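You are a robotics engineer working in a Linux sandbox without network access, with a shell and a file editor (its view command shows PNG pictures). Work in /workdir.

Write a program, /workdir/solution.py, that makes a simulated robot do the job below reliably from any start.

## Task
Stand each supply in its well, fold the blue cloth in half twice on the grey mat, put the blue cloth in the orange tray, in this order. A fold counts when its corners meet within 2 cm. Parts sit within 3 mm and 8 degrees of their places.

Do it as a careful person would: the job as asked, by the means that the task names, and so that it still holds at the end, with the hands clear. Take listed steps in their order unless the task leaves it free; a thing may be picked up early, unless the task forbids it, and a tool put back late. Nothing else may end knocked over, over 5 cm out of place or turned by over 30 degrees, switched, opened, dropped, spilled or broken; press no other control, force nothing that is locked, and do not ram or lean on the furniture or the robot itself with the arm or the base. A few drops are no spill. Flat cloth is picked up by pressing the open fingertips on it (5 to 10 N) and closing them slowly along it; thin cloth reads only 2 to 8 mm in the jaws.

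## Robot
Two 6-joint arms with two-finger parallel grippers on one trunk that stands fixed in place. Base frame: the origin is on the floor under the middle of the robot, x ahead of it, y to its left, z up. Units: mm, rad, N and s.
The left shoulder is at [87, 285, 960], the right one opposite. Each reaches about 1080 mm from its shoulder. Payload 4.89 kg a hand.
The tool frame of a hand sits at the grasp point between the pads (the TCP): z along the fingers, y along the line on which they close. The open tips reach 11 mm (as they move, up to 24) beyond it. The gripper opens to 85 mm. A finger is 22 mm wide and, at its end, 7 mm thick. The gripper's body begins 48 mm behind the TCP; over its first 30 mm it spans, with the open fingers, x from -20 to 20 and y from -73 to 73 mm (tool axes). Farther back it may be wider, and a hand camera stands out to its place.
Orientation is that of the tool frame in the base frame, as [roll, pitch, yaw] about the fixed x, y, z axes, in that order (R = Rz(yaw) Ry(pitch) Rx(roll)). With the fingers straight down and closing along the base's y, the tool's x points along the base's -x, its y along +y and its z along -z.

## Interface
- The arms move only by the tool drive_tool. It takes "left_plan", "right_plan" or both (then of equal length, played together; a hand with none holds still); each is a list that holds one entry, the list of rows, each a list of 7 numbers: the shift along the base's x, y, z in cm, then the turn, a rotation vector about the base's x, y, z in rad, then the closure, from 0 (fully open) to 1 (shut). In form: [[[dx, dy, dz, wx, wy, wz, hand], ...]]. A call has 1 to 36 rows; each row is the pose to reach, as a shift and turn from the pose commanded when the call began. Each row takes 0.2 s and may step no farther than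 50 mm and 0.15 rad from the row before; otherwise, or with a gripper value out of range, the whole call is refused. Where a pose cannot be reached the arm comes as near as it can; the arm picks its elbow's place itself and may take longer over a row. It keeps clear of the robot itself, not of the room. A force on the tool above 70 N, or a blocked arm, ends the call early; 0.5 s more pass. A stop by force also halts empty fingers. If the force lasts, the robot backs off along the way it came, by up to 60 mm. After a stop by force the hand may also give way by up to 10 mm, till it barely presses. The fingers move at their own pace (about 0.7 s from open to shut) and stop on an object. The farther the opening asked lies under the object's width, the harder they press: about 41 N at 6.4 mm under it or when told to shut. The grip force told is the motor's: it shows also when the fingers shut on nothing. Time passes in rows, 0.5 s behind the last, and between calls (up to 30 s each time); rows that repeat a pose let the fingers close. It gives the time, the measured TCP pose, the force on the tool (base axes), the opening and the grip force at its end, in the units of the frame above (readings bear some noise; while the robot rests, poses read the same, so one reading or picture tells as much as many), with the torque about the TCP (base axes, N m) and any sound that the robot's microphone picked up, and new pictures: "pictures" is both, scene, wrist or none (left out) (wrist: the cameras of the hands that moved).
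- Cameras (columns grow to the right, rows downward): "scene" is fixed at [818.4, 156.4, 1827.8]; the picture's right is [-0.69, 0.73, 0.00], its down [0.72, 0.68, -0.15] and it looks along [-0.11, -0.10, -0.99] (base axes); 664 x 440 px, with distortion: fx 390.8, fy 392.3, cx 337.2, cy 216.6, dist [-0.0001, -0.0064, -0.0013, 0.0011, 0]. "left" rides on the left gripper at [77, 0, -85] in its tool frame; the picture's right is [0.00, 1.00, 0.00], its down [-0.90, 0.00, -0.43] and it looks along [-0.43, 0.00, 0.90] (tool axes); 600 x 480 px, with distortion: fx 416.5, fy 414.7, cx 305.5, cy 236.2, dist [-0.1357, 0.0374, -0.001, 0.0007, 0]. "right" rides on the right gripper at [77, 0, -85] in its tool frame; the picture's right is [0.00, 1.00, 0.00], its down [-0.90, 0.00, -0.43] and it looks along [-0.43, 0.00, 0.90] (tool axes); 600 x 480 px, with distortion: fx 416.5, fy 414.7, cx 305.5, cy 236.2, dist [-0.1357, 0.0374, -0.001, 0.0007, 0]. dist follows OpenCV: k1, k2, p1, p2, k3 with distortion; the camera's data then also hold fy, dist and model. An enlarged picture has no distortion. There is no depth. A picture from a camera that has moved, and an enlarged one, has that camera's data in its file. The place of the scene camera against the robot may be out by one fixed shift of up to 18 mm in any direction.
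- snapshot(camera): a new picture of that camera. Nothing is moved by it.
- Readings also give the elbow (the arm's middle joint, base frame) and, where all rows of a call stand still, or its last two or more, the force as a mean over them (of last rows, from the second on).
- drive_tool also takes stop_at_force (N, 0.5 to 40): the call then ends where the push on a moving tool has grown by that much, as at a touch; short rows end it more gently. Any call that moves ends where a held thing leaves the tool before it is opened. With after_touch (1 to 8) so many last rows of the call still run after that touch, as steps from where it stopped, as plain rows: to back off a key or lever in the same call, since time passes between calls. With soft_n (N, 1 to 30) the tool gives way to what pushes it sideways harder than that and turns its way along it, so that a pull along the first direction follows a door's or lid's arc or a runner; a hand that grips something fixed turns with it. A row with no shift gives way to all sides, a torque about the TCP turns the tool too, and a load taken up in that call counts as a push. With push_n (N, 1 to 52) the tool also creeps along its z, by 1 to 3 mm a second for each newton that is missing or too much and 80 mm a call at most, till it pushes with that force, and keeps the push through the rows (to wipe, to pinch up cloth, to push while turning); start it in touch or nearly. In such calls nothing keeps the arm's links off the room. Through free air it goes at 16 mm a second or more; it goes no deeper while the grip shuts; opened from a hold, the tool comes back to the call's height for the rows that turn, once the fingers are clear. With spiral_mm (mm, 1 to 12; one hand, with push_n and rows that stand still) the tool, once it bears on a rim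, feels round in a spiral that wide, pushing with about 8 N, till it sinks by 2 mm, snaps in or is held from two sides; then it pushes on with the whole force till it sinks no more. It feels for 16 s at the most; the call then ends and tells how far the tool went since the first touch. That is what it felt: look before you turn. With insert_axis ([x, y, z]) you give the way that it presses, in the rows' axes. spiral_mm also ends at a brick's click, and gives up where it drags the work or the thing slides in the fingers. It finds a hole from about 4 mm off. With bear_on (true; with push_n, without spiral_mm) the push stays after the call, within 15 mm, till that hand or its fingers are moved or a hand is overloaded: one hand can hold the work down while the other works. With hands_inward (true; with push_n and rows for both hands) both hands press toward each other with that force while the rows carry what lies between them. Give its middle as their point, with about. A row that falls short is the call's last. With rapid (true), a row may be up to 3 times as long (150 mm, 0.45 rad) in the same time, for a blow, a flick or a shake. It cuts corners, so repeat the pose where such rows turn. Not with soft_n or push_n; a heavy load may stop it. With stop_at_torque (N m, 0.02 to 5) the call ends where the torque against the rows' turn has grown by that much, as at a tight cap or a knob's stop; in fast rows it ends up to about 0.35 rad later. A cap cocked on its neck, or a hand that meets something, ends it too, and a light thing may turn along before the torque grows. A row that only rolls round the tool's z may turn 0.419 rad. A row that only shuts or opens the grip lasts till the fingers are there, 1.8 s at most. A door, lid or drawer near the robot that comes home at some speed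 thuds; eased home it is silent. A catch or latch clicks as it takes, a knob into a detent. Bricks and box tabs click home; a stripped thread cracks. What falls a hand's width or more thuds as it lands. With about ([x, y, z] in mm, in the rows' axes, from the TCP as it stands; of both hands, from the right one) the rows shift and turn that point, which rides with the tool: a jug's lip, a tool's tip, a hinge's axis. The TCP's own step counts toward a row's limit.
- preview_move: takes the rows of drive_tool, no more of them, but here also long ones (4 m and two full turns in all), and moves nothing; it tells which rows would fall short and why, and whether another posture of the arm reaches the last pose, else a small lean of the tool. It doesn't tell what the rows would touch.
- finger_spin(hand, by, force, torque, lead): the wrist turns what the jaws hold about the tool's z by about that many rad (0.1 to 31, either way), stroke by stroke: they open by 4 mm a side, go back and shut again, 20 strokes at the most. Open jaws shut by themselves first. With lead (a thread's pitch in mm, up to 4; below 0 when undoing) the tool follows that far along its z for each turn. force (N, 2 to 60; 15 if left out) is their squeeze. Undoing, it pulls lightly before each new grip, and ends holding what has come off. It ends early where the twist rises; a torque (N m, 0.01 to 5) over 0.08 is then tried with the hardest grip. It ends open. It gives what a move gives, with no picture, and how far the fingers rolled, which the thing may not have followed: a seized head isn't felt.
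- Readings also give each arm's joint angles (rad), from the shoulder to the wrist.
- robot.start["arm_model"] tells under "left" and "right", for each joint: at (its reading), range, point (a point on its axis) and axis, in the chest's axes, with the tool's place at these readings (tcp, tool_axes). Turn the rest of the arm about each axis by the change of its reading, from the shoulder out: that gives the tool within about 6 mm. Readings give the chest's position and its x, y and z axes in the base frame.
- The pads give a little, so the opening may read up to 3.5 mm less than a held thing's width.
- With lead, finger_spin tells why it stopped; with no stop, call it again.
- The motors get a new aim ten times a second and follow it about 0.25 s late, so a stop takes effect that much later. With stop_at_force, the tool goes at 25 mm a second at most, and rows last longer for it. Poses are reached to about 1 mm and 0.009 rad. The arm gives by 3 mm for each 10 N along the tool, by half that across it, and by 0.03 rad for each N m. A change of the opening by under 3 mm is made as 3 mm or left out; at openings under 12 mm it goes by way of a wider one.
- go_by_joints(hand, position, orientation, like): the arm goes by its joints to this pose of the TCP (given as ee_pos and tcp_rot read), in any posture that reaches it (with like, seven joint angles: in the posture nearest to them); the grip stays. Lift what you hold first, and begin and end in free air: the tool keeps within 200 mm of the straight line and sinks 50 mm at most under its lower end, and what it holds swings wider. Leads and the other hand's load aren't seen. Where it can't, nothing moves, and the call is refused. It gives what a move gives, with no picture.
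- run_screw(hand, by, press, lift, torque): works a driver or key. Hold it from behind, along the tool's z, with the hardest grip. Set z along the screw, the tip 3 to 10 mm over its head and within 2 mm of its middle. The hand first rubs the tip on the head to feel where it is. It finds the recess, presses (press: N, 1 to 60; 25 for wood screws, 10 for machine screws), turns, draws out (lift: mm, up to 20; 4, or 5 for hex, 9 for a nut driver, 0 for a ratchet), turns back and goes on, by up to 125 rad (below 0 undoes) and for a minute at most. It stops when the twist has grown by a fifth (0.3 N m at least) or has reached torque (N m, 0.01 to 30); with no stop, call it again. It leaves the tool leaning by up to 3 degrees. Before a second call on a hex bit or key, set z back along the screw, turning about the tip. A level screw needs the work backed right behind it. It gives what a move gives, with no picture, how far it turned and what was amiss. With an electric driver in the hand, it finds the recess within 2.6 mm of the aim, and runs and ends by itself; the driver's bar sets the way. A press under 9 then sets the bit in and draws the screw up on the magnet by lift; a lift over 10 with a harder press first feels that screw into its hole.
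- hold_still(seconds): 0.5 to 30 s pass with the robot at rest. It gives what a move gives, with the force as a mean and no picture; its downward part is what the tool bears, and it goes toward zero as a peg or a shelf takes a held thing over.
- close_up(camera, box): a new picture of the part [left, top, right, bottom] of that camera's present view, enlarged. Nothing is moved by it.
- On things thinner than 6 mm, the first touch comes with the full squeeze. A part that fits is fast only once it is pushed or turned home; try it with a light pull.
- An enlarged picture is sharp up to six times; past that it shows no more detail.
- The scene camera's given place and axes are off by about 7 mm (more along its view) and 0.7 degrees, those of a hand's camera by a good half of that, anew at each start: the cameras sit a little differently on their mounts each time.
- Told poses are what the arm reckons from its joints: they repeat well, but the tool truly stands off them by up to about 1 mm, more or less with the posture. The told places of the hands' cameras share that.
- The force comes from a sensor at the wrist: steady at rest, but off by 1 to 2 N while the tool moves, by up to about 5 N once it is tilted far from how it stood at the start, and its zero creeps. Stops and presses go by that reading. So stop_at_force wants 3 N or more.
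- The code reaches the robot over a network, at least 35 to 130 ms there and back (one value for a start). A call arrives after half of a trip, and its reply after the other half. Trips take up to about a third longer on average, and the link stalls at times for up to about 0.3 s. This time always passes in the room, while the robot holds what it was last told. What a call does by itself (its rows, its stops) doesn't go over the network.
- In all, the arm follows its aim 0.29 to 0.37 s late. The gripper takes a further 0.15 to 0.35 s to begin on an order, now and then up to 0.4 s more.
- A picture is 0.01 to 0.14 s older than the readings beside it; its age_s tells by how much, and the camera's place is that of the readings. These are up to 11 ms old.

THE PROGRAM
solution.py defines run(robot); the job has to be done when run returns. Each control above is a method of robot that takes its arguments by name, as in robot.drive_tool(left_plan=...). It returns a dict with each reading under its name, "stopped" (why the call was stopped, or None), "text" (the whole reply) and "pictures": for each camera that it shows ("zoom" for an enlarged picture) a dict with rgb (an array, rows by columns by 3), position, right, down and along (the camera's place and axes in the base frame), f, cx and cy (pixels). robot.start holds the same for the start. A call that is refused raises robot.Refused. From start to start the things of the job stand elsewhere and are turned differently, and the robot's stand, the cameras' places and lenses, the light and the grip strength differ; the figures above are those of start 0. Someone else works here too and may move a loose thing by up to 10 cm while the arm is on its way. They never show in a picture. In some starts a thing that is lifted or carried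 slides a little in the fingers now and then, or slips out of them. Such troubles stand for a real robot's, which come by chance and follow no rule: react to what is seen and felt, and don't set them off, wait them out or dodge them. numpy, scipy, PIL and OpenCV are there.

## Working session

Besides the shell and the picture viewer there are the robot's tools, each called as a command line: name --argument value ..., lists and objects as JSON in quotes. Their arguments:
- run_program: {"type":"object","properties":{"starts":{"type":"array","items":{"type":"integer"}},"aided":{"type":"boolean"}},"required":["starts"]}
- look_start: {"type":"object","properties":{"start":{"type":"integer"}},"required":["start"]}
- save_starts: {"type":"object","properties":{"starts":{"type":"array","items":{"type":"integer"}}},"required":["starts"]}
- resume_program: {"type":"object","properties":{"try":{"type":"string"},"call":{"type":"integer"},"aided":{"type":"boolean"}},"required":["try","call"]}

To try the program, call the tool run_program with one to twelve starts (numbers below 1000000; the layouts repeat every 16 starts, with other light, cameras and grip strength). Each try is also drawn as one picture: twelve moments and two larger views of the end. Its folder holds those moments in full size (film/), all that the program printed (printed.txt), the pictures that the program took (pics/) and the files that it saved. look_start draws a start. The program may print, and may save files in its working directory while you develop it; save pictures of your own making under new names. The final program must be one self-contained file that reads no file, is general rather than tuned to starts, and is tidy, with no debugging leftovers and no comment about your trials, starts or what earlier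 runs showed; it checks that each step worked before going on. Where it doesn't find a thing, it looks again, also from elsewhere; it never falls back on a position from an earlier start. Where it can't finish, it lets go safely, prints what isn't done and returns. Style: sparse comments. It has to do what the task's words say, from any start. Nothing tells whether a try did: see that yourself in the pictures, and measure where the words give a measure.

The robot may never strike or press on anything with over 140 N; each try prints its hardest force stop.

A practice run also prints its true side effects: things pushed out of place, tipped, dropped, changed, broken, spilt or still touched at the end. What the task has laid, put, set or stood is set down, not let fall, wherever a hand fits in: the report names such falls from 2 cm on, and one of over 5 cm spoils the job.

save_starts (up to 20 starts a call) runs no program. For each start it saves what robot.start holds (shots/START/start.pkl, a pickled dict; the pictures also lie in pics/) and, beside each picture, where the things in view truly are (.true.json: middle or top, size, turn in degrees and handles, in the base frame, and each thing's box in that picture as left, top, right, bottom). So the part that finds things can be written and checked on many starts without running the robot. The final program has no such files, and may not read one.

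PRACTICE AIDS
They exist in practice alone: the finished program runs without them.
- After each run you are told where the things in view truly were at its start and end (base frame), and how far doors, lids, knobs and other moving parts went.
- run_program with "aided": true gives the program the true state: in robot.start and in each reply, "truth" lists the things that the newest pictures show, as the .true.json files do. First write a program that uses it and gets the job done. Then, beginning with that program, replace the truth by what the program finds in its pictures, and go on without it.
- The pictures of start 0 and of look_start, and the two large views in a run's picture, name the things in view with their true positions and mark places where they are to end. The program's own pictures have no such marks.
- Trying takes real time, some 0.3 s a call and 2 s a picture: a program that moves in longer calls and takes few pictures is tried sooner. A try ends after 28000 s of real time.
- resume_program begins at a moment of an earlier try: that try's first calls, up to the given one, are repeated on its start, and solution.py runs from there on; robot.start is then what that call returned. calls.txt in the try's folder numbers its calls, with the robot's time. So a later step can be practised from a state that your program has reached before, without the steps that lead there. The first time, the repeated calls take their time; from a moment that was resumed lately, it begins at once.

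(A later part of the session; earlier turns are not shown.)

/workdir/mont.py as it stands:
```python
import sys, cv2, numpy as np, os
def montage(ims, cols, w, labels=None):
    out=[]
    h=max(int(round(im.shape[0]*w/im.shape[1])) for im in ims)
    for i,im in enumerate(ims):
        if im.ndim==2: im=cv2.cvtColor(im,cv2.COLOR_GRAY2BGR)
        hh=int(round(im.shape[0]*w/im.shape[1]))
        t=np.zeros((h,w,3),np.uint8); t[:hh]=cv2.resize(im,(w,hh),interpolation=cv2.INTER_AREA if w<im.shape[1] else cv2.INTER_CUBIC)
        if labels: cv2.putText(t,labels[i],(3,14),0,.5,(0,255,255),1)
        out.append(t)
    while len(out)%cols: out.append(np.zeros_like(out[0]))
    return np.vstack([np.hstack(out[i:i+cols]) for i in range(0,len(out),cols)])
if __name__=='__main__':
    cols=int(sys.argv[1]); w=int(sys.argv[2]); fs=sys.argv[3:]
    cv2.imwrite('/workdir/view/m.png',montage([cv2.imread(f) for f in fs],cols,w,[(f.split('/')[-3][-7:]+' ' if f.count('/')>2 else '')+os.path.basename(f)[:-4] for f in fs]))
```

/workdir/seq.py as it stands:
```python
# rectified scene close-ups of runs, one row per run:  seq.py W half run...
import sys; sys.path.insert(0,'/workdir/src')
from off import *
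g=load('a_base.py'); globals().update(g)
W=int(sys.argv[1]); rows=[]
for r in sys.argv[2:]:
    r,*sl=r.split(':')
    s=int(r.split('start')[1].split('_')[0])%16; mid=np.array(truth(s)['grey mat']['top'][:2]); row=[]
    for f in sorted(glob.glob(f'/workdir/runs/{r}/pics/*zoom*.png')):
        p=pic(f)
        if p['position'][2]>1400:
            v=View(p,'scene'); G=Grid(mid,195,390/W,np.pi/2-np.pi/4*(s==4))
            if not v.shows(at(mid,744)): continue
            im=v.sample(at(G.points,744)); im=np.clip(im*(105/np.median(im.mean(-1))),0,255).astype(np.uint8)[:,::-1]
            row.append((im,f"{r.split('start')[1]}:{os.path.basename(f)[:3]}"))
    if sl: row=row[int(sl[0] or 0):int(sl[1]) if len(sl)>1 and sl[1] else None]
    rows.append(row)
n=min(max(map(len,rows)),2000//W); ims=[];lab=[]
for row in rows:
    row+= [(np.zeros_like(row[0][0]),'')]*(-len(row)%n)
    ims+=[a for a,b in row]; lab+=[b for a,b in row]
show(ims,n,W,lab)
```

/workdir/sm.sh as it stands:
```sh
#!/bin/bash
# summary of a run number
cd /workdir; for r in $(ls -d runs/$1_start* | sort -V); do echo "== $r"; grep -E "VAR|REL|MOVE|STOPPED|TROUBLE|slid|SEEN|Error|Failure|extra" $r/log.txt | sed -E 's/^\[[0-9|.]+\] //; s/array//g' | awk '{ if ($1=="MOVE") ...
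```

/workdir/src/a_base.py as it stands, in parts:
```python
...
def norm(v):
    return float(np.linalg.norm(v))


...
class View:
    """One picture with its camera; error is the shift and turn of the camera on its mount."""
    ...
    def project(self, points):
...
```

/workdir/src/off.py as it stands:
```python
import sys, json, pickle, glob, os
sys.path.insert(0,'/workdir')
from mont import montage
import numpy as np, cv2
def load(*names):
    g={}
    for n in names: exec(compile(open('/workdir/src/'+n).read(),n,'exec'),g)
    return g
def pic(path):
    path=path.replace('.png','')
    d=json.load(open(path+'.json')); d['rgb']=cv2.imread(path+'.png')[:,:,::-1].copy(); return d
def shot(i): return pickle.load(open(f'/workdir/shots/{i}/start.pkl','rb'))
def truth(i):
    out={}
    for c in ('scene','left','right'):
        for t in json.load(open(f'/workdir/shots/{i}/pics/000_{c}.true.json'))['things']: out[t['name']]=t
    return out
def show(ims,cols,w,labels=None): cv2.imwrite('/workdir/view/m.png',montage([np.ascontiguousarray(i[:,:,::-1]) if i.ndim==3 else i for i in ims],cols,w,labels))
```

run_program --starts '[0,1,2,3,4,5,6,7,8,9,10,11]' --aided true

```text
start 0: the program ran to its end; ended at 160 s after 77 calls; force stops 0; side effects: none; picture: runs/028_start0/film.png
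truly, at the start (base frame, mm): glue stick middle [796.0, 233.0, 784.0], turned -140.0 degrees; small alcohol bottle middle [713.0, 355.0, 792.0], turned -173.0 degrees; grease pot middle [834.0, 333.0, 768.0], turned -11.0 degrees; dust brush middle [747.0, 413.0, 779.0], turned -75.0 degrees; scouring block middle [739.0, 298.0, 770.0], turned -80.0 degrees; blue cloth middle [824.0, -6.0, 763.0], its own corners [[841.0, 119.0, 757.0], [834.0, 20.0, 743.0], [895.0, -69.0, 765.0], [726.0, 4.0, 743.0]], 31% lying open; grey mat top [865.0, 0.0, 742.0], turned -90.0 degrees; care tray top [850.0, -320.0, 744.0], turned -90.0 degrees
truly, at the end (base frame, mm): glue stick middle [775.0, 279.0, 753.0], turned 177.0 degrees; small alcohol bottle middle [713.0, 355.0, 792.0], turned -173.0 degrees; grease pot middle [835.0, 335.0, 768.0], turned -12.0 degrees; dust brush middle [747.0, 413.0, 779.0], turned -75.0 degrees; scouring block middle [738.0, 298.0, 770.0], turned -81.0 degrees; blue cloth middle [868.0, -278.0, 756.0], its own corners [[800.0, -171.0, 750.0], [858.0, -323.0, 745.0], [786.0, -349.0, 768.0], [812.0, -365.0, 745.0]], 38% lying open; grey mat top [865.0, 0.0, 742.0], turned -90.0 degrees; care tray top [850.0, -320.0, 744.0], turned -90.0 degrees; orange tray middle [850.0, -320.0, 751.0], turned -90.0 degrees; safety goggles middle [1220.0, -500.0, 777.0], turned -110.0 degrees

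start 1: the program ran to its end; ended at 151 s after 67 calls; force stops 0; side effects: none; picture: runs/028_start1/film.png
truly, at the start (base frame, mm): glue stick middle [794.0, 115.0, 784.0], turned 122.0 degrees; small alcohol bottle middle [672.0, 215.0, 792.0], turned 138.0 degrees; grease pot middle [664.0, 287.0, 768.0], turned -35.0 degrees; dust brush middle [751.0, 188.0, 779.0], turned -66.0 degrees; scouring block middle [697.0, 140.0, 770.0], turned 72.0 degrees; blue cloth middle [818.0, -71.0, 761.0], its own corners [[837.0, 34.0, 743.0], [848.0, -62.0, 743.0], [885.0, -140.0, 743.0], [724.0, -72.0, 743.0]], 30% lying open; grey mat top [815.0, -100.0, 742.0], turned -90.0 degrees; care tray top [800.0, -420.0, 744.0], turned -90.0 degrees; orange tray middle [800.0, -420.0, 751.0], turned -90.0 degrees
truly, at the end (base frame, mm): glue stick middle [794.0, 115.0, 784.0], turned 122.0 degrees; small alcohol bottle middle [672.0, 215.0, 792.0], turned 138.0 degrees; dust brush middle [751.0, 188.0, 779.0], turned -66.0 degrees; scouring block middle [697.0, 140.0, 770.0], turned 72.0 degrees; blue cloth middle [791.0, -4.0, 752.0], its own corners [[872.0, 7.0, 746.0], [916.0, 81.0, 743.0], [834.0, -60.0, 753.0], [638.0, 14.0, 747.0]], 41% lying open; grey mat top [815.0, -100.0, 742.0], turned -90.0 degrees; care tray top [800.0, -420.0, 744.0], turned -90.0 degrees

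start 2: the program ran to its end; ended at 272 s after 118 calls; force stops 0; side effects: none; picture: runs/028_start2/film.png
truly, at the start (base frame, mm): glue stick middle [742.0, 267.0, 784.0], turned -133.0 degrees; small alcohol bottle middle [747.0, 171.0, 792.0], turned 13.0 degrees; grease pot middle [691.0, 213.0, 768.0], turned 10.0 degrees; dust brush middle [749.0, 341.0, 779.0], turned -82.0 degrees; scouring block middle [667.0, 461.0, 770.0], turned -125.0 degrees; blue cloth middle [765.0, -79.0, 760.0], its own corners [[751.0, 22.0, 743.0], [792.0, -55.0, 743.0], [854.0, -129.0, 743.0], [676.0, -105.0, 743.0]], 30% lying open; grey mat top [815.0, -50.0, 742.0], turned -90.0 degrees; care tray top [800.0, -370.0, 744.0], turned -90.0 degrees; orange tray middle [800.0, -370.0, 751.0], turned -90.0 degrees
truly, at the end (base frame, mm): glue stick middle [742.0, 267.0, 784.0], turned -133.0 degrees; small alcohol bottle middle [747.0, 171.0, 792.0], turned 13.0 degrees; grease pot middle [691.0, 213.0, 768.0], turned 10.0 degrees; dust brush middle [749.0, 341.0, 779.0], turned -82.0 degrees; scouring block middle [667.0, 461.0, 770.0], turned -125.0 degrees; blue cloth middle [795.0, -361.0, 750.0], its own corners [[820.0, -429.0, 770.0], [853.0, -404.0, 745.0], [846.0, -421.0, 747.0], [847.0, -405.0, 754.0]], 26% lying open; grey mat top [815.0, -50.0, 742.0], turned -90.0 degrees; care tray top [800.0, -370.0, 744.0], turned -90.0 degrees; orange tray middle [800.0, -370.0, 751.0], turned -90.0 degrees; safety goggles middle [1170.0, -550.0, 777.0], turned -110.0 degrees

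start 3: the program ran to its end; ended at 165 s after 67 calls; force stops 0; side effects: none; picture: runs/028_start3/film.png
truly, at the start (base frame, mm): glue stick middle [828.0, 563.0, 784.0], turned 91.0 degrees; small alcohol bottle middle [681.0, 275.0, 792.0], turned -94.0 degrees; grease pot middle [685.0, 467.0, 768.0], turned -75.0 degrees; dust brush middle [654.0, 393.0, 779.0], turned -100.0 degrees; scouring block middle [707.0, 333.0, 770.0], turned 101.0 degrees; blue cloth middle [755.0, 26.0, 760.0], its own corners [[741.0, 140.0, 744.0], [780.0, 48.0, 743.0], [845.0, -38.0, 743.0], [661.0, 13.0, 743.0]], 30% lying open; grey mat top [815.0, 50.0, 742.0], turned -90.0 degrees; care tray top [800.0, -270.0, 744.0], turned -90.0 degrees; orange tray middle [800.0, -270.0, 751.0], turned -90.0 degrees
truly, at the end (base frame, mm): glue stick middle [828.0, 563.0, 784.0], turned 91.0 degrees; small alcohol bottle middle [681.0, 275.0, 792.0], turned -94.0 degrees; grease pot middle [685.0, 467.0, 768.0], turned -75.0 degrees; dust brush middle [654.0, 393.0, 779.0], turned -100.0 degrees; scouring block middle [707.0, 333.0, 770.0], turned 101.0 degrees; blue cloth middle [797.0, 93.0, 752.0], its own corners [[902.0, 145.0, 743.0], [736.0, 118.0, 743.0], [709.0, 75.0, 743.0], [908.0, 15.0, 761.0]], 45% lying open; grey mat top [815.0, 50.0, 742.0], turned -90.0 degrees; care tray top [800.0, -270.0, 744.0], turned -90.0 degrees; orange tray middle [800.0, -270.0, 751.0], turned -90.0 degrees

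start 4: the program ran to its end; ended at 234 s after 110 calls; force stops 0; side effects: none; picture: runs/028_start4/film.png
truly, at the start (base frame, mm): glue stick middle [947.0, -231.0, 784.0], turned -8.0 degrees; small alcohol bottle middle [741.0, -318.0, 792.0], turned -26.0 degrees; grease pot middle [693.0, -275.0, 768.0], turned 82.0 degrees; dust brush middle [826.0, -261.0, 779.0], turned -168.0 degrees; scouring block middle [874.0, -82.0, 770.0], turned -144.0 degrees; blue cloth middle [601.0, -594.0, 759.0], its own corners [[692.0, -513.0, 743.0], [635.0, -599.0, 743.0], [606.0, -702.0, 746.0], [533.0, -524.0, 743.0]], 33% lying open; grey mat top [576.0, -576.0, 742.0], turned -135.0 degrees; care tray top [339.0, -792.0, 744.0], turned -135.0 degrees; orange tray middle [339.0, -792.0, 751.0], turned -135.0 degrees
truly, at the end (base frame, mm): glue stick middle [947.0, -231.0, 784.0], turned -8.0 degrees; small alcohol bottle middle [741.0, -318.0, 792.0], turned -26.0 degrees; grease pot middle [693.0, -275.0, 768.0], turned 82.0 degrees; dust brush middle [826.0, -261.0, 779.0], turned -168.0 degrees; scouring block middle [874.0, -82.0, 770.0], turned -144.0 degrees; blue cloth middle [332.0, -782.0, 755.0], its own corners [[344.0, -880.0, 751.0], [327.0, -854.0, 764.0], [236.0, -688.0, 757.0], [339.0, -866.0, 760.0]], 33% lying open; grey mat top [576.0, -576.0, 742.0], turned -135.0 degrees; care tray top [339.0, -792.0, 744.0], turned -135.0 degrees; orange tray middle [339.0, -792.0, 751.0], turned -135.0 degrees; safety goggles middle [474.0, -1181.0, 777.0], turned -155.0 degrees

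start 5: the program ran to its end; ended at 141 s after 65 calls; force stops 0; side effects: none; picture: runs/028_start5/film.png
truly, at the start (base frame, mm): glue stick middle [771.0, 306.0, 784.0], turned 52.0 degrees; small alcohol bottle middle [735.0, 197.0, 793.0], turned -2.0 degrees; grease pot middle [708.0, 483.0, 768.0], turned -30.0 degrees; dust brush middle [827.0, 461.0, 779.0], turned -52.0 degrees; scouring block middle [696.0, 377.0, 770.0], turned 158.0 degrees; blue cloth middle [908.0, -4.0, 760.0], its own corners [[872.0, 100.0, 743.0], [911.0, 12.0, 743.0], [1003.0, -34.0, 743.0], [819.0, -42.0, 743.0]], 31% lying open; grey mat top [865.0, 0.0, 742.0], turned -90.0 degrees; care tray top [850.0, -320.0, 744.0], turned -90.0 degrees
truly, at the end (base frame, mm): glue stick middle [771.0, 306.0, 784.0], turned 52.0 degrees; small alcohol bottle middle [735.0, 197.0, 793.0], turned -2.0 degrees; grease pot middle [708.0, 483.0, 768.0], turned -30.0 degrees; dust brush middle [827.0, 461.0, 779.0], turned -52.0 degrees; scouring block middle [696.0, 377.0, 770.0], turned 158.0 degrees; blue cloth middle [785.0, -46.0, 749.0], its own corners [[717.0, -35.0, 744.0], [940.0, -66.0, 763.0], [813.0, -18.0, 743.0], [621.0, -42.0, 737.0]], 55% lying open; grey mat top [865.0, 0.0, 742.0], turned -90.0 degrees; care tray top [850.0, -320.0, 744.0], turned -90.0 degrees; orange tray middle [850.0, -320.0, 751.0], turned -90.0 degrees

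start 6: the program ran to its end; ended at 181 s after 72 calls; force stops 0; side effects: none; picture: runs/028_start6/film.png
truly, at the start (base frame, mm): glue stick middle [797.0, 190.0, 784.0], turned -104.0 degrees; small alcohol bottle middle [690.0, 417.0, 792.0], turned -92.0 degrees; grease pot middle [694.0, 339.0, 768.0], turned -96.0 degrees; dust brush middle [646.0, 245.0, 779.0], turned -93.0 degrees; scouring block middle [785.0, 288.0, 770.0], turned -160.0 degrees; blue cloth middle [774.0, -30.0, 761.0], its own corners [[764.0, 78.0, 743.0], [785.0, -15.0, 743.0], [860.0, -85.0, 743.0], [682.0, -43.0, 743.0]], 30% lying open; grey mat top [815.0, -50.0, 742.0], turned -90.0 degrees; care tray top [800.0, -370.0, 744.0], turned -90.0 degrees; orange tray middle [800.0, -370.0, 751.0], turned -90.0 degrees
truly, at the end (base frame, mm): glue stick middle [797.0, 190.0, 784.0], turned -104.0 degrees; small alcohol bottle middle [690.0, 417.0, 792.0], turned -92.0 degrees; grease pot middle [694.0, 339.0, 768.0], turned -96.0 degrees; dust brush middle [646.0, 245.0, 779.0], turned -93.0 degrees; scouring block middle [785.0, 288.0, 770.0], turned -160.0 degrees; blue cloth middle [756.0, -64.0, 746.0], its own corners [[690.0, -180.0, 750.0], [640.0, 47.0, 743.0], [885.0, 37.0, 743.0], [853.0, -152.0, 743.0]], 82% lying open; grey mat top [815.0, -50.0, 742.0], turned -90.0 degrees; care tray top [800.0, -370.0, 744.0], turned -90.0 degrees; orange tray middle [800.0, -370.0, 751.0], turned -90.0 degrees

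start 7: the program ran to its end; ended at 130 s after 62 calls; force stops 0; side effects: none; picture: runs/028_start7/film.png
truly, at the start (base frame, mm): glue stick middle [852.0, 297.0, 784.0], turned 159.0 degrees; small alcohol bottle middle [743.0, 312.0, 792.0], turned 167.0 degrees; grease pot middle [729.0, 189.0, 768.0], turned 4.0 degrees; dust brush middle [691.0, 273.0, 779.0], turned -114.0 degrees; scouring block middle [757.0, 388.0, 770.0], turned 93.0 degrees; blue cloth middle [865.0, -102.0, 759.0], its own corners [[881.0, 14.0, 744.0], [892.0, -81.0, 743.0], [944.0, -158.0, 743.0], [764.0, -114.0, 743.0]], 32% lying open; grey mat top [865.0, -100.0, 742.0], turned -90.0 degrees; care tray top [850.0, -420.0, 744.0], turned -90.0 degrees; orange tray middle [850.0, -420.0, 751.0], turned -90.0 degrees
truly, at the end (base frame, mm): glue stick middle [852.0, 297.0, 784.0], turned 159.0 degrees; small alcohol bottle middle [743.0, 312.0, 792.0], turned 167.0 degrees; grease pot middle [729.0, 189.0, 768.0], turned 4.0 degrees; dust brush middle [691.0, 273.0, 779.0], turned -114.0 degrees; scouring block middle [757.0, 388.0, 770.0], turned 93.0 degrees; blue cloth middle [858.0, -85.0, 754.0], its own corners [[828.0, -85.0, 743.0], [736.0, -128.0, 750.0], [932.0, -205.0, 758.0], [878.0, -29.0, 754.0]], 39% lying open; grey mat top [865.0, -100.0, 742.0], turned -90.0 degrees; care tray top [850.0, -420.0, 744.0], turned -90.0 degrees; orange tray middle [850.0, -420.0, 751.0], turned -90.0 degrees

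start 8: the program ran to its end; ended at 209 s after 91 calls; force stops 0; side effects: none; picture: runs/028_start8/film.png
truly, at the start (base frame, mm): glue stick middle [632.0, 152.0, 784.0], turned -168.0 degrees; small alcohol bottle middle [697.0, 156.0, 792.0], turned -67.0 degrees; grease pot middle [731.0, 69.0, 768.0], turned 19.0 degrees; dust brush middle [758.0, 304.0, 779.0], turned -116.0 degrees; scouring block middle [786.0, 423.0, 770.0], turned -149.0 degrees; blue cloth middle [814.0, -185.0, 757.0], its own corners [[901.0, -93.0, 744.0], [843.0, -170.0, 743.0], [870.0, -285.0, 743.0], [706.0, -166.0, 743.0]], 36% lying open; grey mat top [815.0, -150.0, 742.0], turned -90.0 degrees; care tray top [800.0, -470.0, 744.0], turned -90.0 degrees
truly, at the end (base frame, mm): glue stick middle [632.0, 152.0, 784.0], turned -168.0 degrees; small alcohol bottle middle [697.0, 156.0, 792.0], turned -67.0 degrees; grease pot middle [731.0, 69.0, 768.0], turned 19.0 degrees; dust brush middle [758.0, 304.0, 779.0], turned -116.0 degrees; scouring block middle [786.0, 423.0, 770.0], turned -149.0 degrees; blue cloth middle [817.0, -419.0, 755.0], its own corners [[730.0, -319.0, 743.0], [901.0, -395.0, 741.0], [739.0, -499.0, 745.0], [758.0, -517.0, 745.0]], 45% lying open; grey mat top [815.0, -150.0, 742.0], turned -90.0 degrees; care tray top [800.0, -470.0, 744.0], turned -90.0 degrees; orange tray middle [800.0, -470.0, 751.0], turned -90.0 degrees; safety goggles middle [1170.0, -650.0, 777.0], turned -110.0 degrees

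start 9: the program ran to its end; ended at 151 s after 68 calls; force stops 0; side effects: none; picture: runs/028_start9/film.png
truly, at the start (base frame, mm): glue stick middle [741.0, 253.0, 784.0], turned -86.0 degrees; small alcohol bottle middle [781.0, 408.0, 792.0], turned -90.0 degrees; grease pot middle [768.0, 178.0, 768.0], turned -150.0 degrees; dust brush middle [743.0, 302.0, 779.0], turned -102.0 degrees; scouring block middle [701.0, 208.0, 770.0], turned 96.0 degrees; blue cloth middle [823.0, -65.0, 762.0], its own corners [[818.0, 45.0, 744.0], [847.0, -39.0, 743.0], [904.0, -114.0, 743.0], [732.0, -85.0, 743.0]], 30% lying open; care tray top [850.0, -370.0, 744.0], turned -90.0 degrees; orange tray middle [850.0, -370.0, 751.0], turned -90.0 degrees
truly, at the end (base frame, mm): glue stick middle [741.0, 253.0, 784.0], turned -86.0 degrees; small alcohol bottle middle [781.0, 408.0, 792.0], turned -90.0 degrees; grease pot middle [768.0, 178.0, 768.0], turned -150.0 degrees; dust brush middle [743.0, 302.0, 779.0], turned -102.0 degrees; scouring block middle [701.0, 208.0, 770.0], turned 96.0 degrees; blue cloth middle [860.0, 32.0, 752.0], its own corners [[885.0, 36.0, 743.0], [710.0, 56.0, 761.0], [917.0, 18.0, 772.0], [1016.0, 29.0, 749.0]], 52% lying open; grey mat top [865.0, -50.0, 742.0], turned -90.0 degrees; care tray top [850.0, -370.0, 744.0], turned -90.0 degrees; orange tray middle [850.0, -370.0, 751.0], turned -90.0 degrees

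start 10: the program ran to its end; ended at 263 s after 119 calls; force stops 0; side effects: none; picture: runs/028_start10/film.png
truly, at the start (base frame, mm): glue stick middle [764.0, 356.0, 784.0], turned 42.0 degrees; small alcohol bottle middle [638.0, 215.0, 792.0], turned 168.0 degrees; grease pot middle [759.0, 126.0, 768.0], turned -16.0 degrees; dust brush middle [695.0, 297.0, 779.0], turned -116.0 degrees; scouring block middle [721.0, 222.0, 770.0], turned -77.0 degrees; blue cloth middle [815.0, -89.0, 758.0], its own corners [[831.0, 24.0, 743.0], [843.0, -72.0, 743.0], [884.0, -160.0, 743.0], [717.0, -87.0, 743.0]], 33% lying open; grey mat top [815.0, -100.0, 742.0], turned -90.0 degrees; care tray top [800.0, -420.0, 744.0], turned -90.0 degrees; orange tray middle [800.0, -420.0, 751.0], turned -90.0 degrees
truly, at the end (base frame, mm): glue stick middle [764.0, 356.0, 784.0], turned 42.0 degrees; small alcohol bottle middle [638.0, 215.0, 792.0], turned 168.0 degrees; grease pot middle [759.0, 126.0, 768.0], turned -16.0 degrees; dust brush middle [695.0, 297.0, 779.0], turned -116.0 degrees; scouring block middle [721.0, 222.0, 770.0], turned -77.0 degrees; blue cloth middle [799.0, -358.0, 750.0], its own corners [[742.0, -245.0, 746.0], [757.0, -469.0, 749.0], [748.0, -472.0, 764.0], [746.0, -260.0, 744.0]], 47% lying open; grey mat top [815.0, -100.0, 742.0], turned -90.0 degrees; care tray top [800.0, -420.0, 744.0], turned -90.0 degrees; orange tray middle [800.0, -420.0, 751.0], turned -90.0 degrees

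start 11: the program ran to its end; ended at 83 s after 57 calls; force stops 0; side effects: none; picture: runs/028_start11/film.png
truly, at the start (base frame, mm): glue stick middle [798.0, 350.0, 784.0], turned 110.0 degrees; small alcohol bottle middle [763.0, 197.0, 792.0], turned 157.0 degrees; grease pot middle [651.0, 201.0, 768.0], turned 49.0 degrees; dust brush middle [636.0, 254.0, 779.0], turned -105.0 degrees; scouring block middle [670.0, 357.0, 770.0], turned 136.0 degrees; blue cloth middle [866.0, -179.0, 760.0], its own corners [[856.0, -70.0, 752.0], [832.0, -152.0, 743.0], [940.0, -272.0, 753.0], [782.0, -162.0, 743.0]], 34% lying open; grey mat top [815.0, -150.0, 742.0], turned -90.0 degrees; care tray top [800.0, -470.0, 744.0], turned -90.0 degrees; orange tray middle [800.0, -470.0, 751.0], turned -90.0 degrees
truly, at the end (base frame, mm): glue stick middle [798.0, 350.0, 784.0], turned 110.0 degrees; small alcohol bottle middle [763.0, 197.0, 792.0], turned 157.0 degrees; grease pot middle [651.0, 201.0, 768.0], turned 49.0 degrees; scouring block middle [670.0, 357.0, 770.0], turned 136.0 degrees; blue cloth middle [705.0, -234.0, 747.0], its own corners [[564.0, -183.0, 692.0], [647.0, -227.0, 743.0], [877.0, -200.0, 765.0], [673.0, -295.0, 743.0]], 46% lying open; grey mat top [815.0, -150.0, 742.0], turned -90.0 degrees; care tray top [800.0, -470.0, 744.0], turned -90.0 degrees; orange tray middle [800.0, -470.0, 751.0], turned -90.0 degrees
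```

```bash
cd /workdir; ./sm.sh 028; python3 seq.py 165 $(for s in 0 1 2 3 4 5 6 7 8 9 10 11; do echo 028_start$s:1:9; done)
```

```text
== runs/028_start0
VAR 0 35 22
(0.31) S e4 (0.96) (0.51) REL F1 -3 -132 0|-1 120 0|5 130 0|-0 -118 1  0.51 gaps 252 248 14 12 262 238
(0.35) REL F2 42 -41 0|-112 123 13|36 -53 7|35 -29 1  0.35 gaps 226 25 14 230 15 212
REL TRAY -83 -103 7|-16 46 2|53 13 25|46 43 2  0.38 gaps 163 38 194 80 179 62

== runs/028_start1
VAR 1 45 22
(0.3) S e-7 (0.61) S e-11 (0.58) S e-15 (0.43) S e-30 (0.41) 
== runs/028_start2
VAR 0 55 28
(0.3) S e-4 (0.97) S e6 (1.0) D (0.52) S e-11 (0.87) (0.5) REL F1 -9 135 0|11 -103 0|3 -127 5|-6 95 10  0.5 gaps 240 223 41 26 263 200
(0.26) REL F2 -15 -16 25|6 16 0|18 -3 5|-9 3 5  0.26 gaps 46 27 28 23 41 21
REL TRAY -5 -25 27|0 16 2|8 -1 4|-3 11 11  0.26 gaps 48 17 40 18 36 11

== runs/028_start3
VAR 1 35 28
(0.3) S e-16 (0.37) S e-14 (0.45) S e-22 (0.41) S e-3 (0.45) 
== runs/028_start4
VAR 0 45 22
(0.33) slide (0.34) D (0.71) slide (0.73) S e-5 (0.96) (0.5) REL F1 12 128 0|-4 -117 0|-8 -122 0|1 112 4  0.5 gaps 246 234 20 6 251 229
(0.37) REL F2 38 45 0|7 31 19|-69 -112 1|24 36 0  0.37 gaps 39 174 17 163 190 26
REL TRAY 58 32 8|32 15 21|-134 -75 14|44 27 17  0.33 gaps 34 206 17 189 220 17

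== runs/028_start5
VAR 1 55 22
(0.31) slide (0.32) S e-16 (0.52) S e17 (0.34) S e-49 (0.55) 
== runs/028_start6
VAR 0 35 28
(0.3) S e-3 (0.9) S e10 (0.89) S e8 (0.89) S e0 (0.87) 
== runs/028_start7
VAR 1 45 28
(0.32) slide (0.34) S e-12 (0.63) S e-16 (0.5) S e-3 (0.39) 
== runs/028_start8
VAR 0 55 22
(0.36) S e4 (0.97) S e8 (0.98) (0.51) REL F1 -1 -128 0|-2 120 11|3 128 19|1 -120 0  0.51 gaps 248 248 8 12 256 240
(0.32) REL F2 24 -25 0|-76 74 0|30 -31 0|22 -17 1  0.32 gaps 141 16 8 150 8 134
REL TRAY -44 -117 0|-111 58 -2|77 17 2|77 43 2  0.45 gaps 187 26 200 193 180 188

== runs/028_start9
VAR 1 35 22
(0.3) S e-3 (0.62) S e-35 (0.43) D (0.41) S e-33 (0.52) 
== runs/028_start10
VAR 0 45 28
(0.33) S e-2 (0.98) S e10 (0.99) S e-3 (0.98) S e8 (0.99) (0.53) REL F1 2 130 4|1 -115 5|6 -122 6|-8 108 11  0.53 gaps 245 230 25 9 252 223
(0.27) REL F2 2 -11 0|10 17 9|10 5 0|-22 -11 4  0.27 gaps 31 35 24 16 17 42
REL TRAY -78 -87 3|70 82 6|78 78 21|-70 -73 1  0.47 gaps 225 213 16 18 228 209

== runs/028_start11
VAR 1 55 28
(0.34) slide (0.34) S e-27 (0.46) S TT TT TT (0.46) S TT TT TT (0.46) /workdir/seq.py:14: RuntimeWarning: divide by zero encountered in scalar divide
  im=v.sample(at(G.points,744)); im=np.clip(im*(105/np.median(im.mean(-1))),0,255).astype(np.uint8)[:,::-1]
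/workdir/seq.py:14: RuntimeWarning: invalid value encountered in multiply
  im=v.sample(at(G.points,744)); im=np.clip(im*(105/np.median(im.mean(-1))),0,255).astype(np.uint8)[:,::-1]
/workdir/seq.py:14: RuntimeWarning: invalid value encountered in cast
  im=v.sample(at(G.points,744)); im=np.clip(im*(105/np.median(im.mean(-1))),0,255).astype(np.uint8)[:,::-1]
Traceback (most recent call last):
  File "/workdir/seq.py", line 8, in <module>
    s=int(r.split('start')[1].split('_')[0])%16; mid=np.array(truth(s)['grey mat']['top'][:2]); row=[]
                                                              ~~~~~~~~^^^^^^^^^^^^
KeyError: 'grey mat'
```

View /workdir/view/m.png

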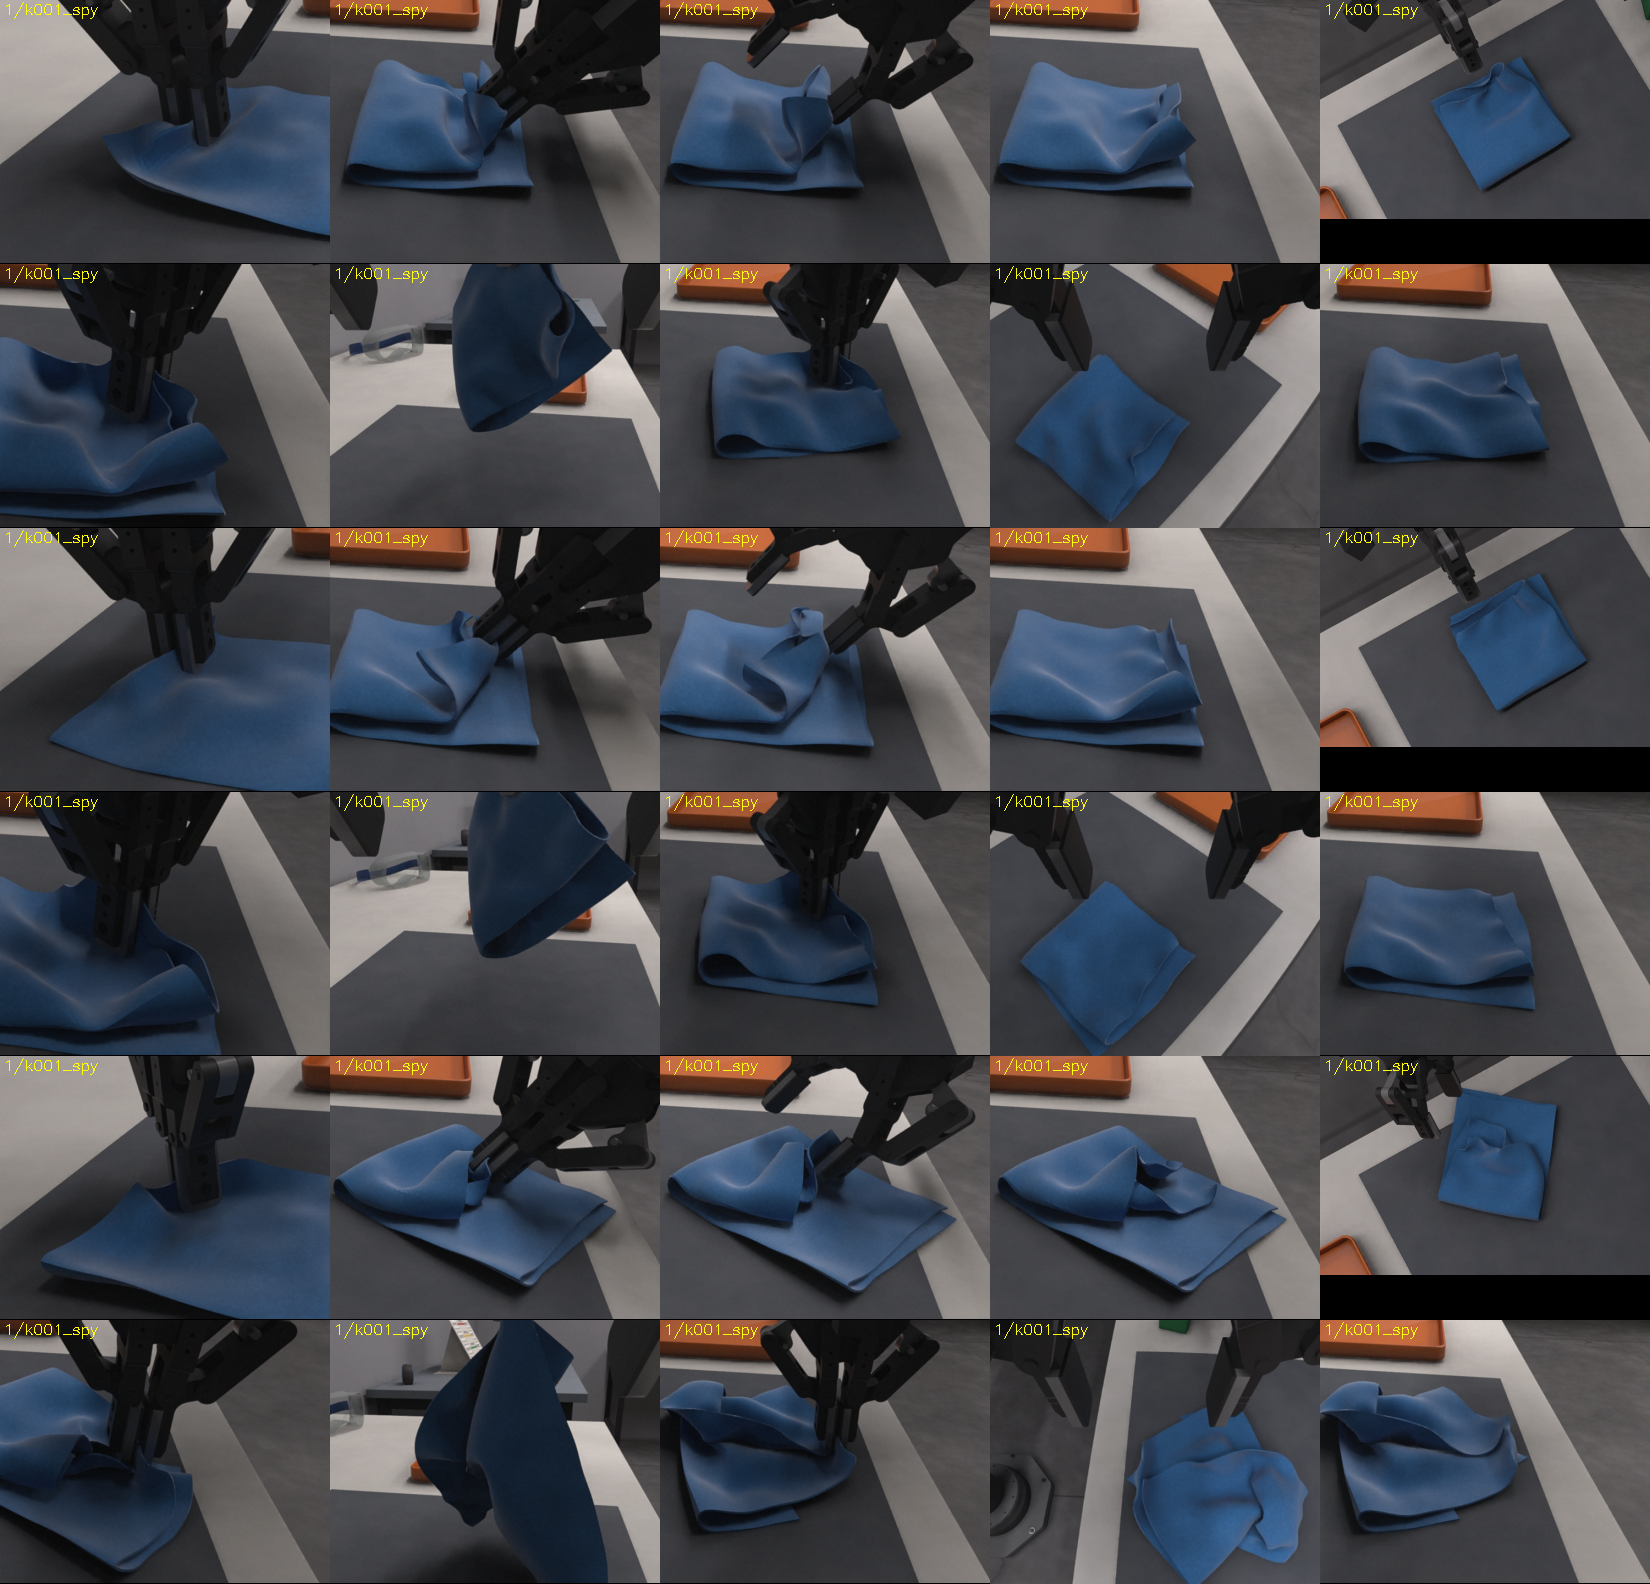

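```bash
cd /workdir && cat >> src/off.py <<'E'
if os.path.exists('/workdir/view/m.png'): os.remove('/workdir/view/m.png')
E
sed -i "s/mid=np.array(truth(s)\['grey mat'\]\['top'\]\[:2\])/mid=np.array(truth(s)['grey mat']['top'][:2] if s!=9 else [865,-50.])/; s/if not v.shows(at(mid,744)): continue/if not v.shows(at(mid,744),60): continue/" seq.py && python3 seq.py 250 $(for s in 0 2 4 6 8 10; do echo 028_start$s:2:8; done); for s in 0 2 8 10; do grep -E "flat|over:|foldplan" runs/028_start$s/log.txt | sed -E 's/^\[[0-9|.]+\] //; s/array//g; s/ +/ /g; s/([0-9]{2,})\.[0-9]*/\1/g' | cut -c1-200;  grep -B1 "over:" runs/028_start$s/log.txt | head -1 | cut -c1-200; done
```

```text
flat? [ 5.6 2. 158 141] [ 3. 67 87 253] 0.26 0.58
flat? [0.8 1. 0.6 1.3] [ 3. 14 3. 2.] 1.0 0.06
foldplan 0.06 {'left': ([ 793, -102, 744, -0.015, 0.091, 0.057])} {'left': ([799, 115, 756, -0.015, 0.079, -0.701])}
over: L(799 116 753;-0.02 0.08 -0.69) F(0.4 -0.8 0.1) w1.9 ('760 129 743|747 -93 754|772 129 763|756 115 744', 0.36, 777)
[240|95.9] pinch: L(793.9 -102.8 744.8;-0.01 0.10 0.05) F(0.2 -2.0 7.4) w2.5 ('760 129 743|763 -116 747|767 -103 761|757 114 744', 0.48, 761.0)
flat? [27 24 7.5 54 ] [134 1. 36 132] 0.24 0.89
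flat? [4.1 1.8 1.3 0.6] [16 23 5. 2.] 1.0 0.04
flat? [3.5 1. 3.5 3.1] [ 6. 22 11 4.] 1.02 0.02
flat? [9.1 2.3 1.5 0.7] [99 20 6. 71] 0.5 0.8
flat? [1. 5.7 6.7 0.6] [31 16 42 7.] 0.89 -0.09
foldplan 0.06 {'right': ([828, 50, 744, -0.118, 0.084, -0.06 ])} {'right': ([ 817, -156, 756, -0.118, 0.172, 0.685])}
over: R(817 -157 753;-0.12 0.17 0.68) F(0.2 1.0 3.7) w3.6 ('836 -158 755|870 -165 743|862 -184 747|844 -165 746', 0.25, 783)
[442|205.0] pinch: R(829.9 50.4 743.8;-0.12 0.09 -0.05) F(1.4 2.3 7.5) w3.1 ('849 50 743|870 -155 743|862 -179 749|860 37 759', 0.47, 772.0)
flat? [146 128 0.2 2.1] [246 63 31 10] 0.32 0.66
flat? [2.2 1.2 2.2 0.3] [ 1. 7. 20 3.] 1.01 0.05
flat? [3.3 0.9 3. 1.4] [16 8. 3. 4.] 1.02 -0.04
foldplan 0.04 {'right': ([ 873, -235, 744, -2.379, -0.041, 0.043])} {'right': ([719, -78, 756, -2.379, 0.483, -0.506])}
over: R(717 -79 750;-2.37 0.48 -0.51) F(-0.6 0.5 2.3) w2.0 ('681 -108 743|771 -209 761|681 -117 745|683 -116 744', 0.29, 788)
[322|141.8] pinch: R(874.7 -234.8 747.8;-2.39 -0.04 0.05) F(1.0 0.6 10.9) w2.8 ('682 -109 743|840 -269 750|842 -275 752|686 -116 744', 0.47, 775.0)
flat? [123 105 1.2 28] [230 42 1. 90] 0.29 0.92
flat? [2. 1.6 2.1 1.6] [ 2. 9. 23 12] 1.0 0.05
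flat? [2.4 2.1 2. 1.7] [18 5. 8. 12] 1.02 -0.02
flat? [1.7 2. 2.8 3.7] [ 3. 7. 4. 21] 1.02 -0.02
flat? [3.5 3.4 3.5 1.8] [ 5. 12 19 5.] 1.02 0.02
foldplan 0.07 {'right': ([780 , -1.347, 743, -0.005, -0. , -0.05 ])} {'right': ([ 781, -207, 755, -0.005, 0.003, 0.7 ])}
over: R(781 -209 751;0.00 -0.00 0.70) F(0.6 0.7 0.9) w2.0 ('736 -217 752|766 -229 774|747 -191 755|750 -196 749', 0.23, 782)
[460|202.2] pinch: R(779.8 -0.1 743.6;-0.01 -0.00 -0.05) F(0.2 3.2 6.8) w2.3 ('741 -215 747|771 1 769|752 13 747|751 -194 754', 0.45, 772.0)/workdir/seq.py:14: RuntimeWarning: divide by zero encountered in scalar divide
  im=v.sample(at(G.points,744)); im=np.clip(im*(105/np.median(im.mean(-1))),0,255).astype(np.uint8)[:,::-1]
/workdir/seq.py:14: RuntimeWarning: invalid value encountered in multiply
  im=v.sample(at(G.points,744)); im=np.clip(im*(105/np.median(im.mean(-1))),0,255).astype(np.uint8)[:,::-1]
/workdir/seq.py:14: RuntimeWarning: invalid value encountered in cast
  im=v.sample(at(G.points,744)); im=np.clip(im*(105/np.median(im.mean(-1))),0,255).astype(np.uint8)[:,::-1]
```

View /workdir/view/m.png

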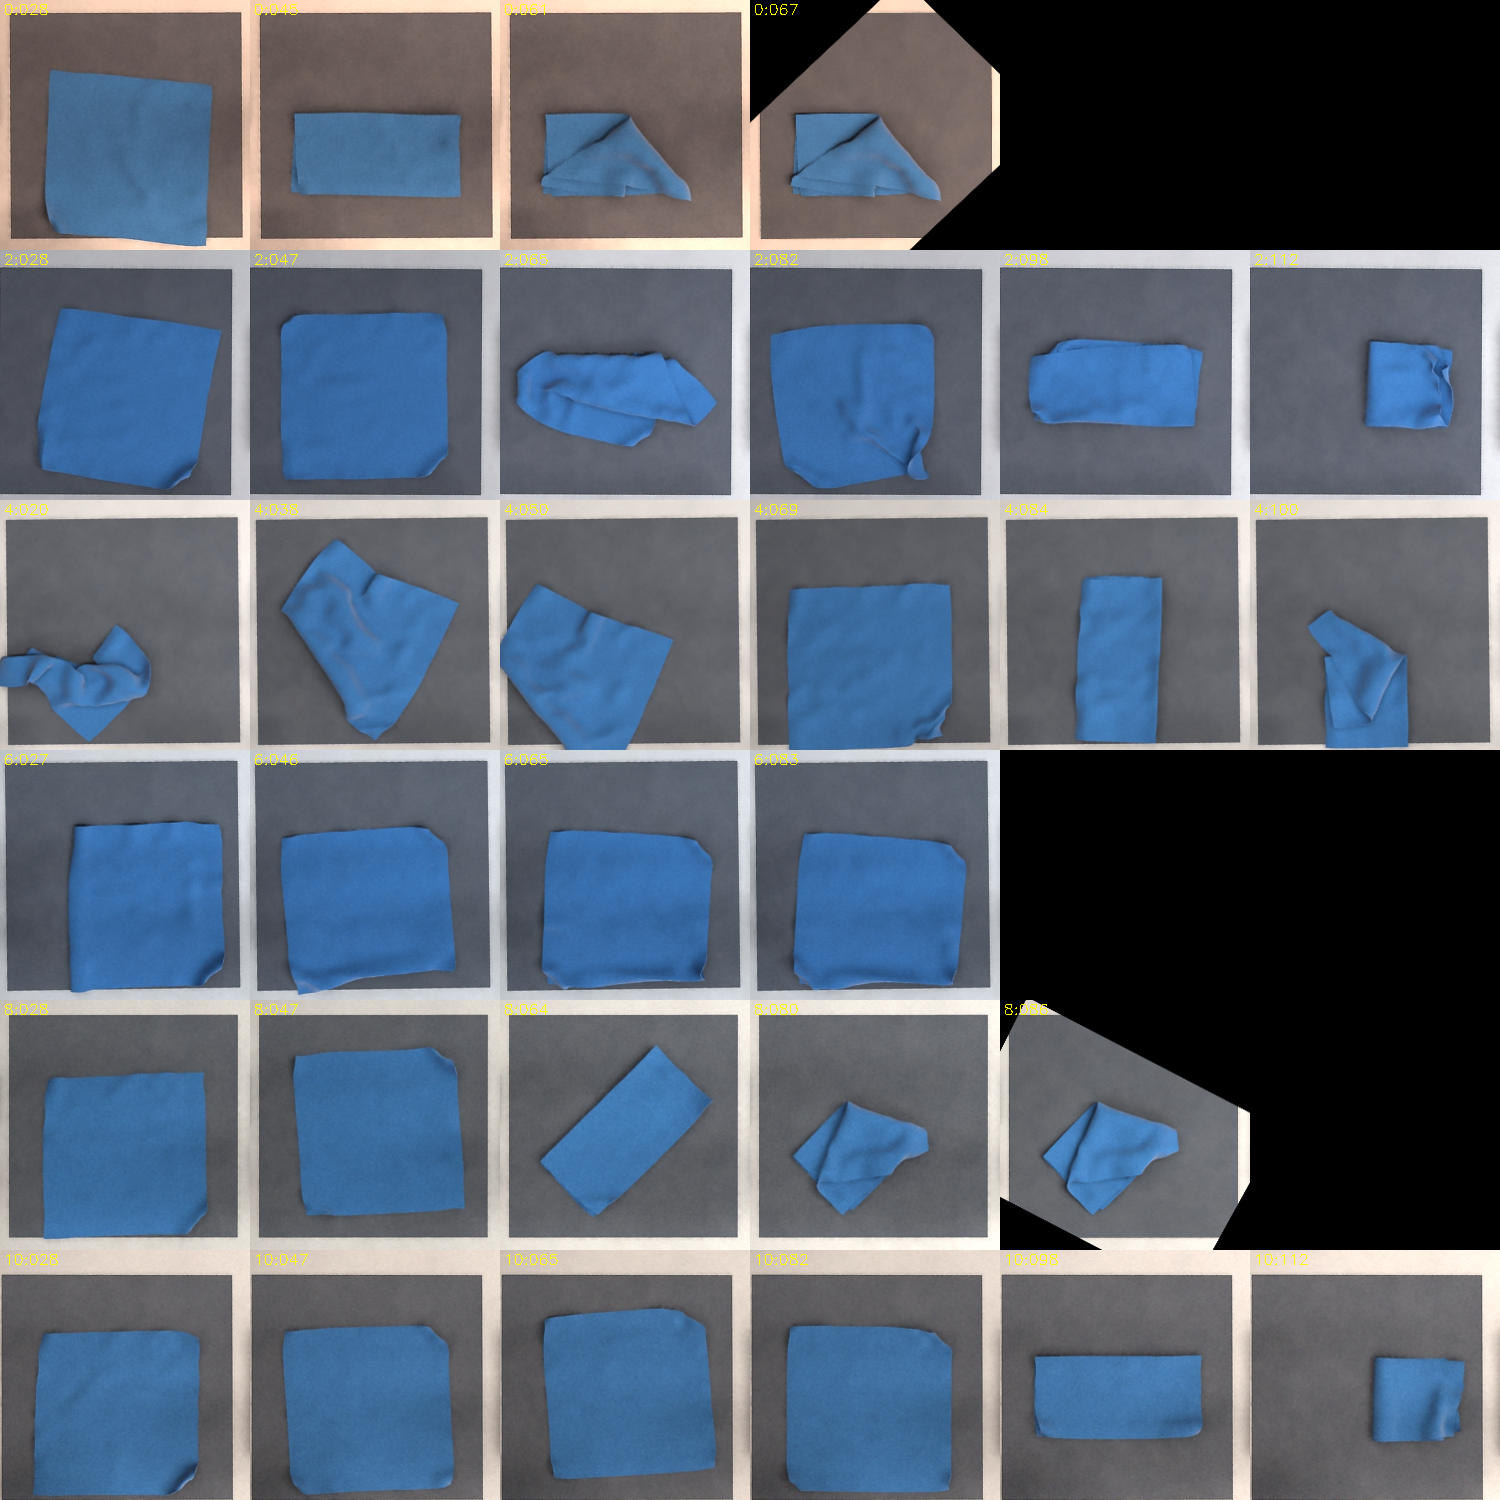

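```bash
cd /workdir && cat > cv.py <<'E'
# corner crops: cv.py run/kNNN ...
import sys; sys.path.insert(0,'/workdir/src')
from off import *
g=load('a_base.py'); globals().update(g)
ims=[];lab=[]
for a in sys.argv[1:]:
    f=glob.glob(f'/workdir/runs/{a}*')[0]; d=pickle.load(open(f,'rb')); vs=[View(*x) for x in d[0]]; cs=np.array(d[4]['own_corners'])
    for i,c in enumerate(cs):
        for v in vs[1:]:
            px=v.project(c); r=42*v.f[0]/norm(c-v.pos)
            M=np.array([[r/100,0,px[0]-r],[0,r/100,px[1]-r]]); im=cv2.warpAffine(v.rgb,M,(200,200),flags=cv2.WARP_INVERSE_MAP|cv2.INTER_CUBIC)
            im=np.clip(im*1.5,0,255).astype(np.uint8)[::-1,::-1].copy(); cv2.circle(im,(100,100),2,(255,0,0),-1); ims.append(im); lab.append(f"{a.split('start')[1]} c{i} z{c[2]-743:.0f}")
show(ims,8,200,lab)
E
python3 cv.py 028_start10/k002 028_start10/k003 028_start10/k004 028_start10/k005 028_start2/k003; grep -E "pinch|down|SEEN" runs/028_start10/log.txt | head -13 | sed -E 's/^\[[0-9|.]+\] //; s/array//g; s/ +/ /g; s/([0-9]{2,})\.[0-9]*/\1/g' | cut -c1-170
```

```text
SEEN k1 [ 828 -104] [196 166] 0.29 831 24 743|843 -72 743|884 -160 743|717 -87 743 open 0.33 gaps 97 182 159 97 191 127
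pinch: L(751 -105 743;-1.90 -0.00 -0.09) F(-2.8 0.8 8.2) w2.3 R(845 -157 744;-1.53 -0.03 0.18) F(2.9 1.3 8.9) w2.0 ('831 24 743|843 -71 743|847 -158 753|752 -104 743', 0.
down: L(680 -199 751;-0.78 0.18 -0.19) F(-0.5 1.2 -0.1) w2.3 R(867 -200 752;-2.35 0.13 0.13) F(-0.3 1.3 0.5) w2.0 ('648 31 743|899 14 743|867 -201 761|681 -199 750', 0.93
SEEN k2 [ 774 -100] [257 255] 1.0 648 32 743|899 14 743|891 -228 743|670 -208 743 open 0.98 gaps 252 222 241 242 356 319
pinch: L(870 -16 743;-0.91 0.03 -0.09) F(2.1 1.5 8.4) w2.0 R(680 5.4 744;0.73 0.15 0.10) F(-1.4 3.4 6.7) w2.0 ('680 5 743|868 -11 748|891 -225 743|654 -214 743', 0.9, 759
down: L(677 3.6 752;0.78 0.06 0.07) F(0.3 -0.1 -0.2) w2.0 R(677 -208 753;2.35 -0.13 0.13) F(0.9 0.5 1.5) w2.0 ('679 -210 753|673 -1 757|902 28 743|888 -201 743', 0.97, 76
SEEN k3 [ 781 -103] [257 257] 1.02 665 -229 743|661 9 743|901 27 743|888 -201 743 open 0.99 gaps 238 228 225 241 348 309
pinch: R(874 -181 743;1.25 -0.03 0.01) F(2.1 -0.9 8.5) w2.9 L(876 -4.6 743;-0.80 0.05 -0.08) F(1.4 2.7 7.2) w2.0 ('665 -230 743|663 11 743|875 -2 743|869 -197 743', 0.9, 
down: R(900 -194 751;0.79 -0.00 -0.00) F(-0.3 0.8 0.9) w2.9 L(901 -10 750;-0.78 0.13 -0.12) F(-0.1 -0.1 -0.3) w2.0 ('691 -252 743|675 -1 743|900 -7 751|889 -206 752', 0.9
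SEEN k4 [ 805 -120] [257 257] 1.02 691 -252 743|675 -1 743|919 14 743|908 -212 743 open 0.98 gaps 252 226 221 244 350 314
pinch: L(704 -29 742;0.84 0.02 -0.02) F(-3.1 1.8 8.4) w2.0 R(715 -223 743;2.46 0.03 0.02) F(-1.6 -1.9 9.0) w2.0 ('715 -223 743|705 -28 750|920 13 743|908 -212 743', 0.93,
down: L(677 1.4 750;0.79 0.01 0.00) F(0.0 -0.1 0.0) w2.0 R(677 -206 752;2.36 0.01 0.00) F(0.7 0.3 -0.4) w2.0 ('677 -206 752|678 3 758|908 20 743|883 -206 743', 0.96, 770)
SEEN k5 [ 780 -104] [258 256] 1.02 656 -227 743|667 15 743|908 20 743|883 -206 743 open 0.99 gaps 242 227 228 241 353 309
```

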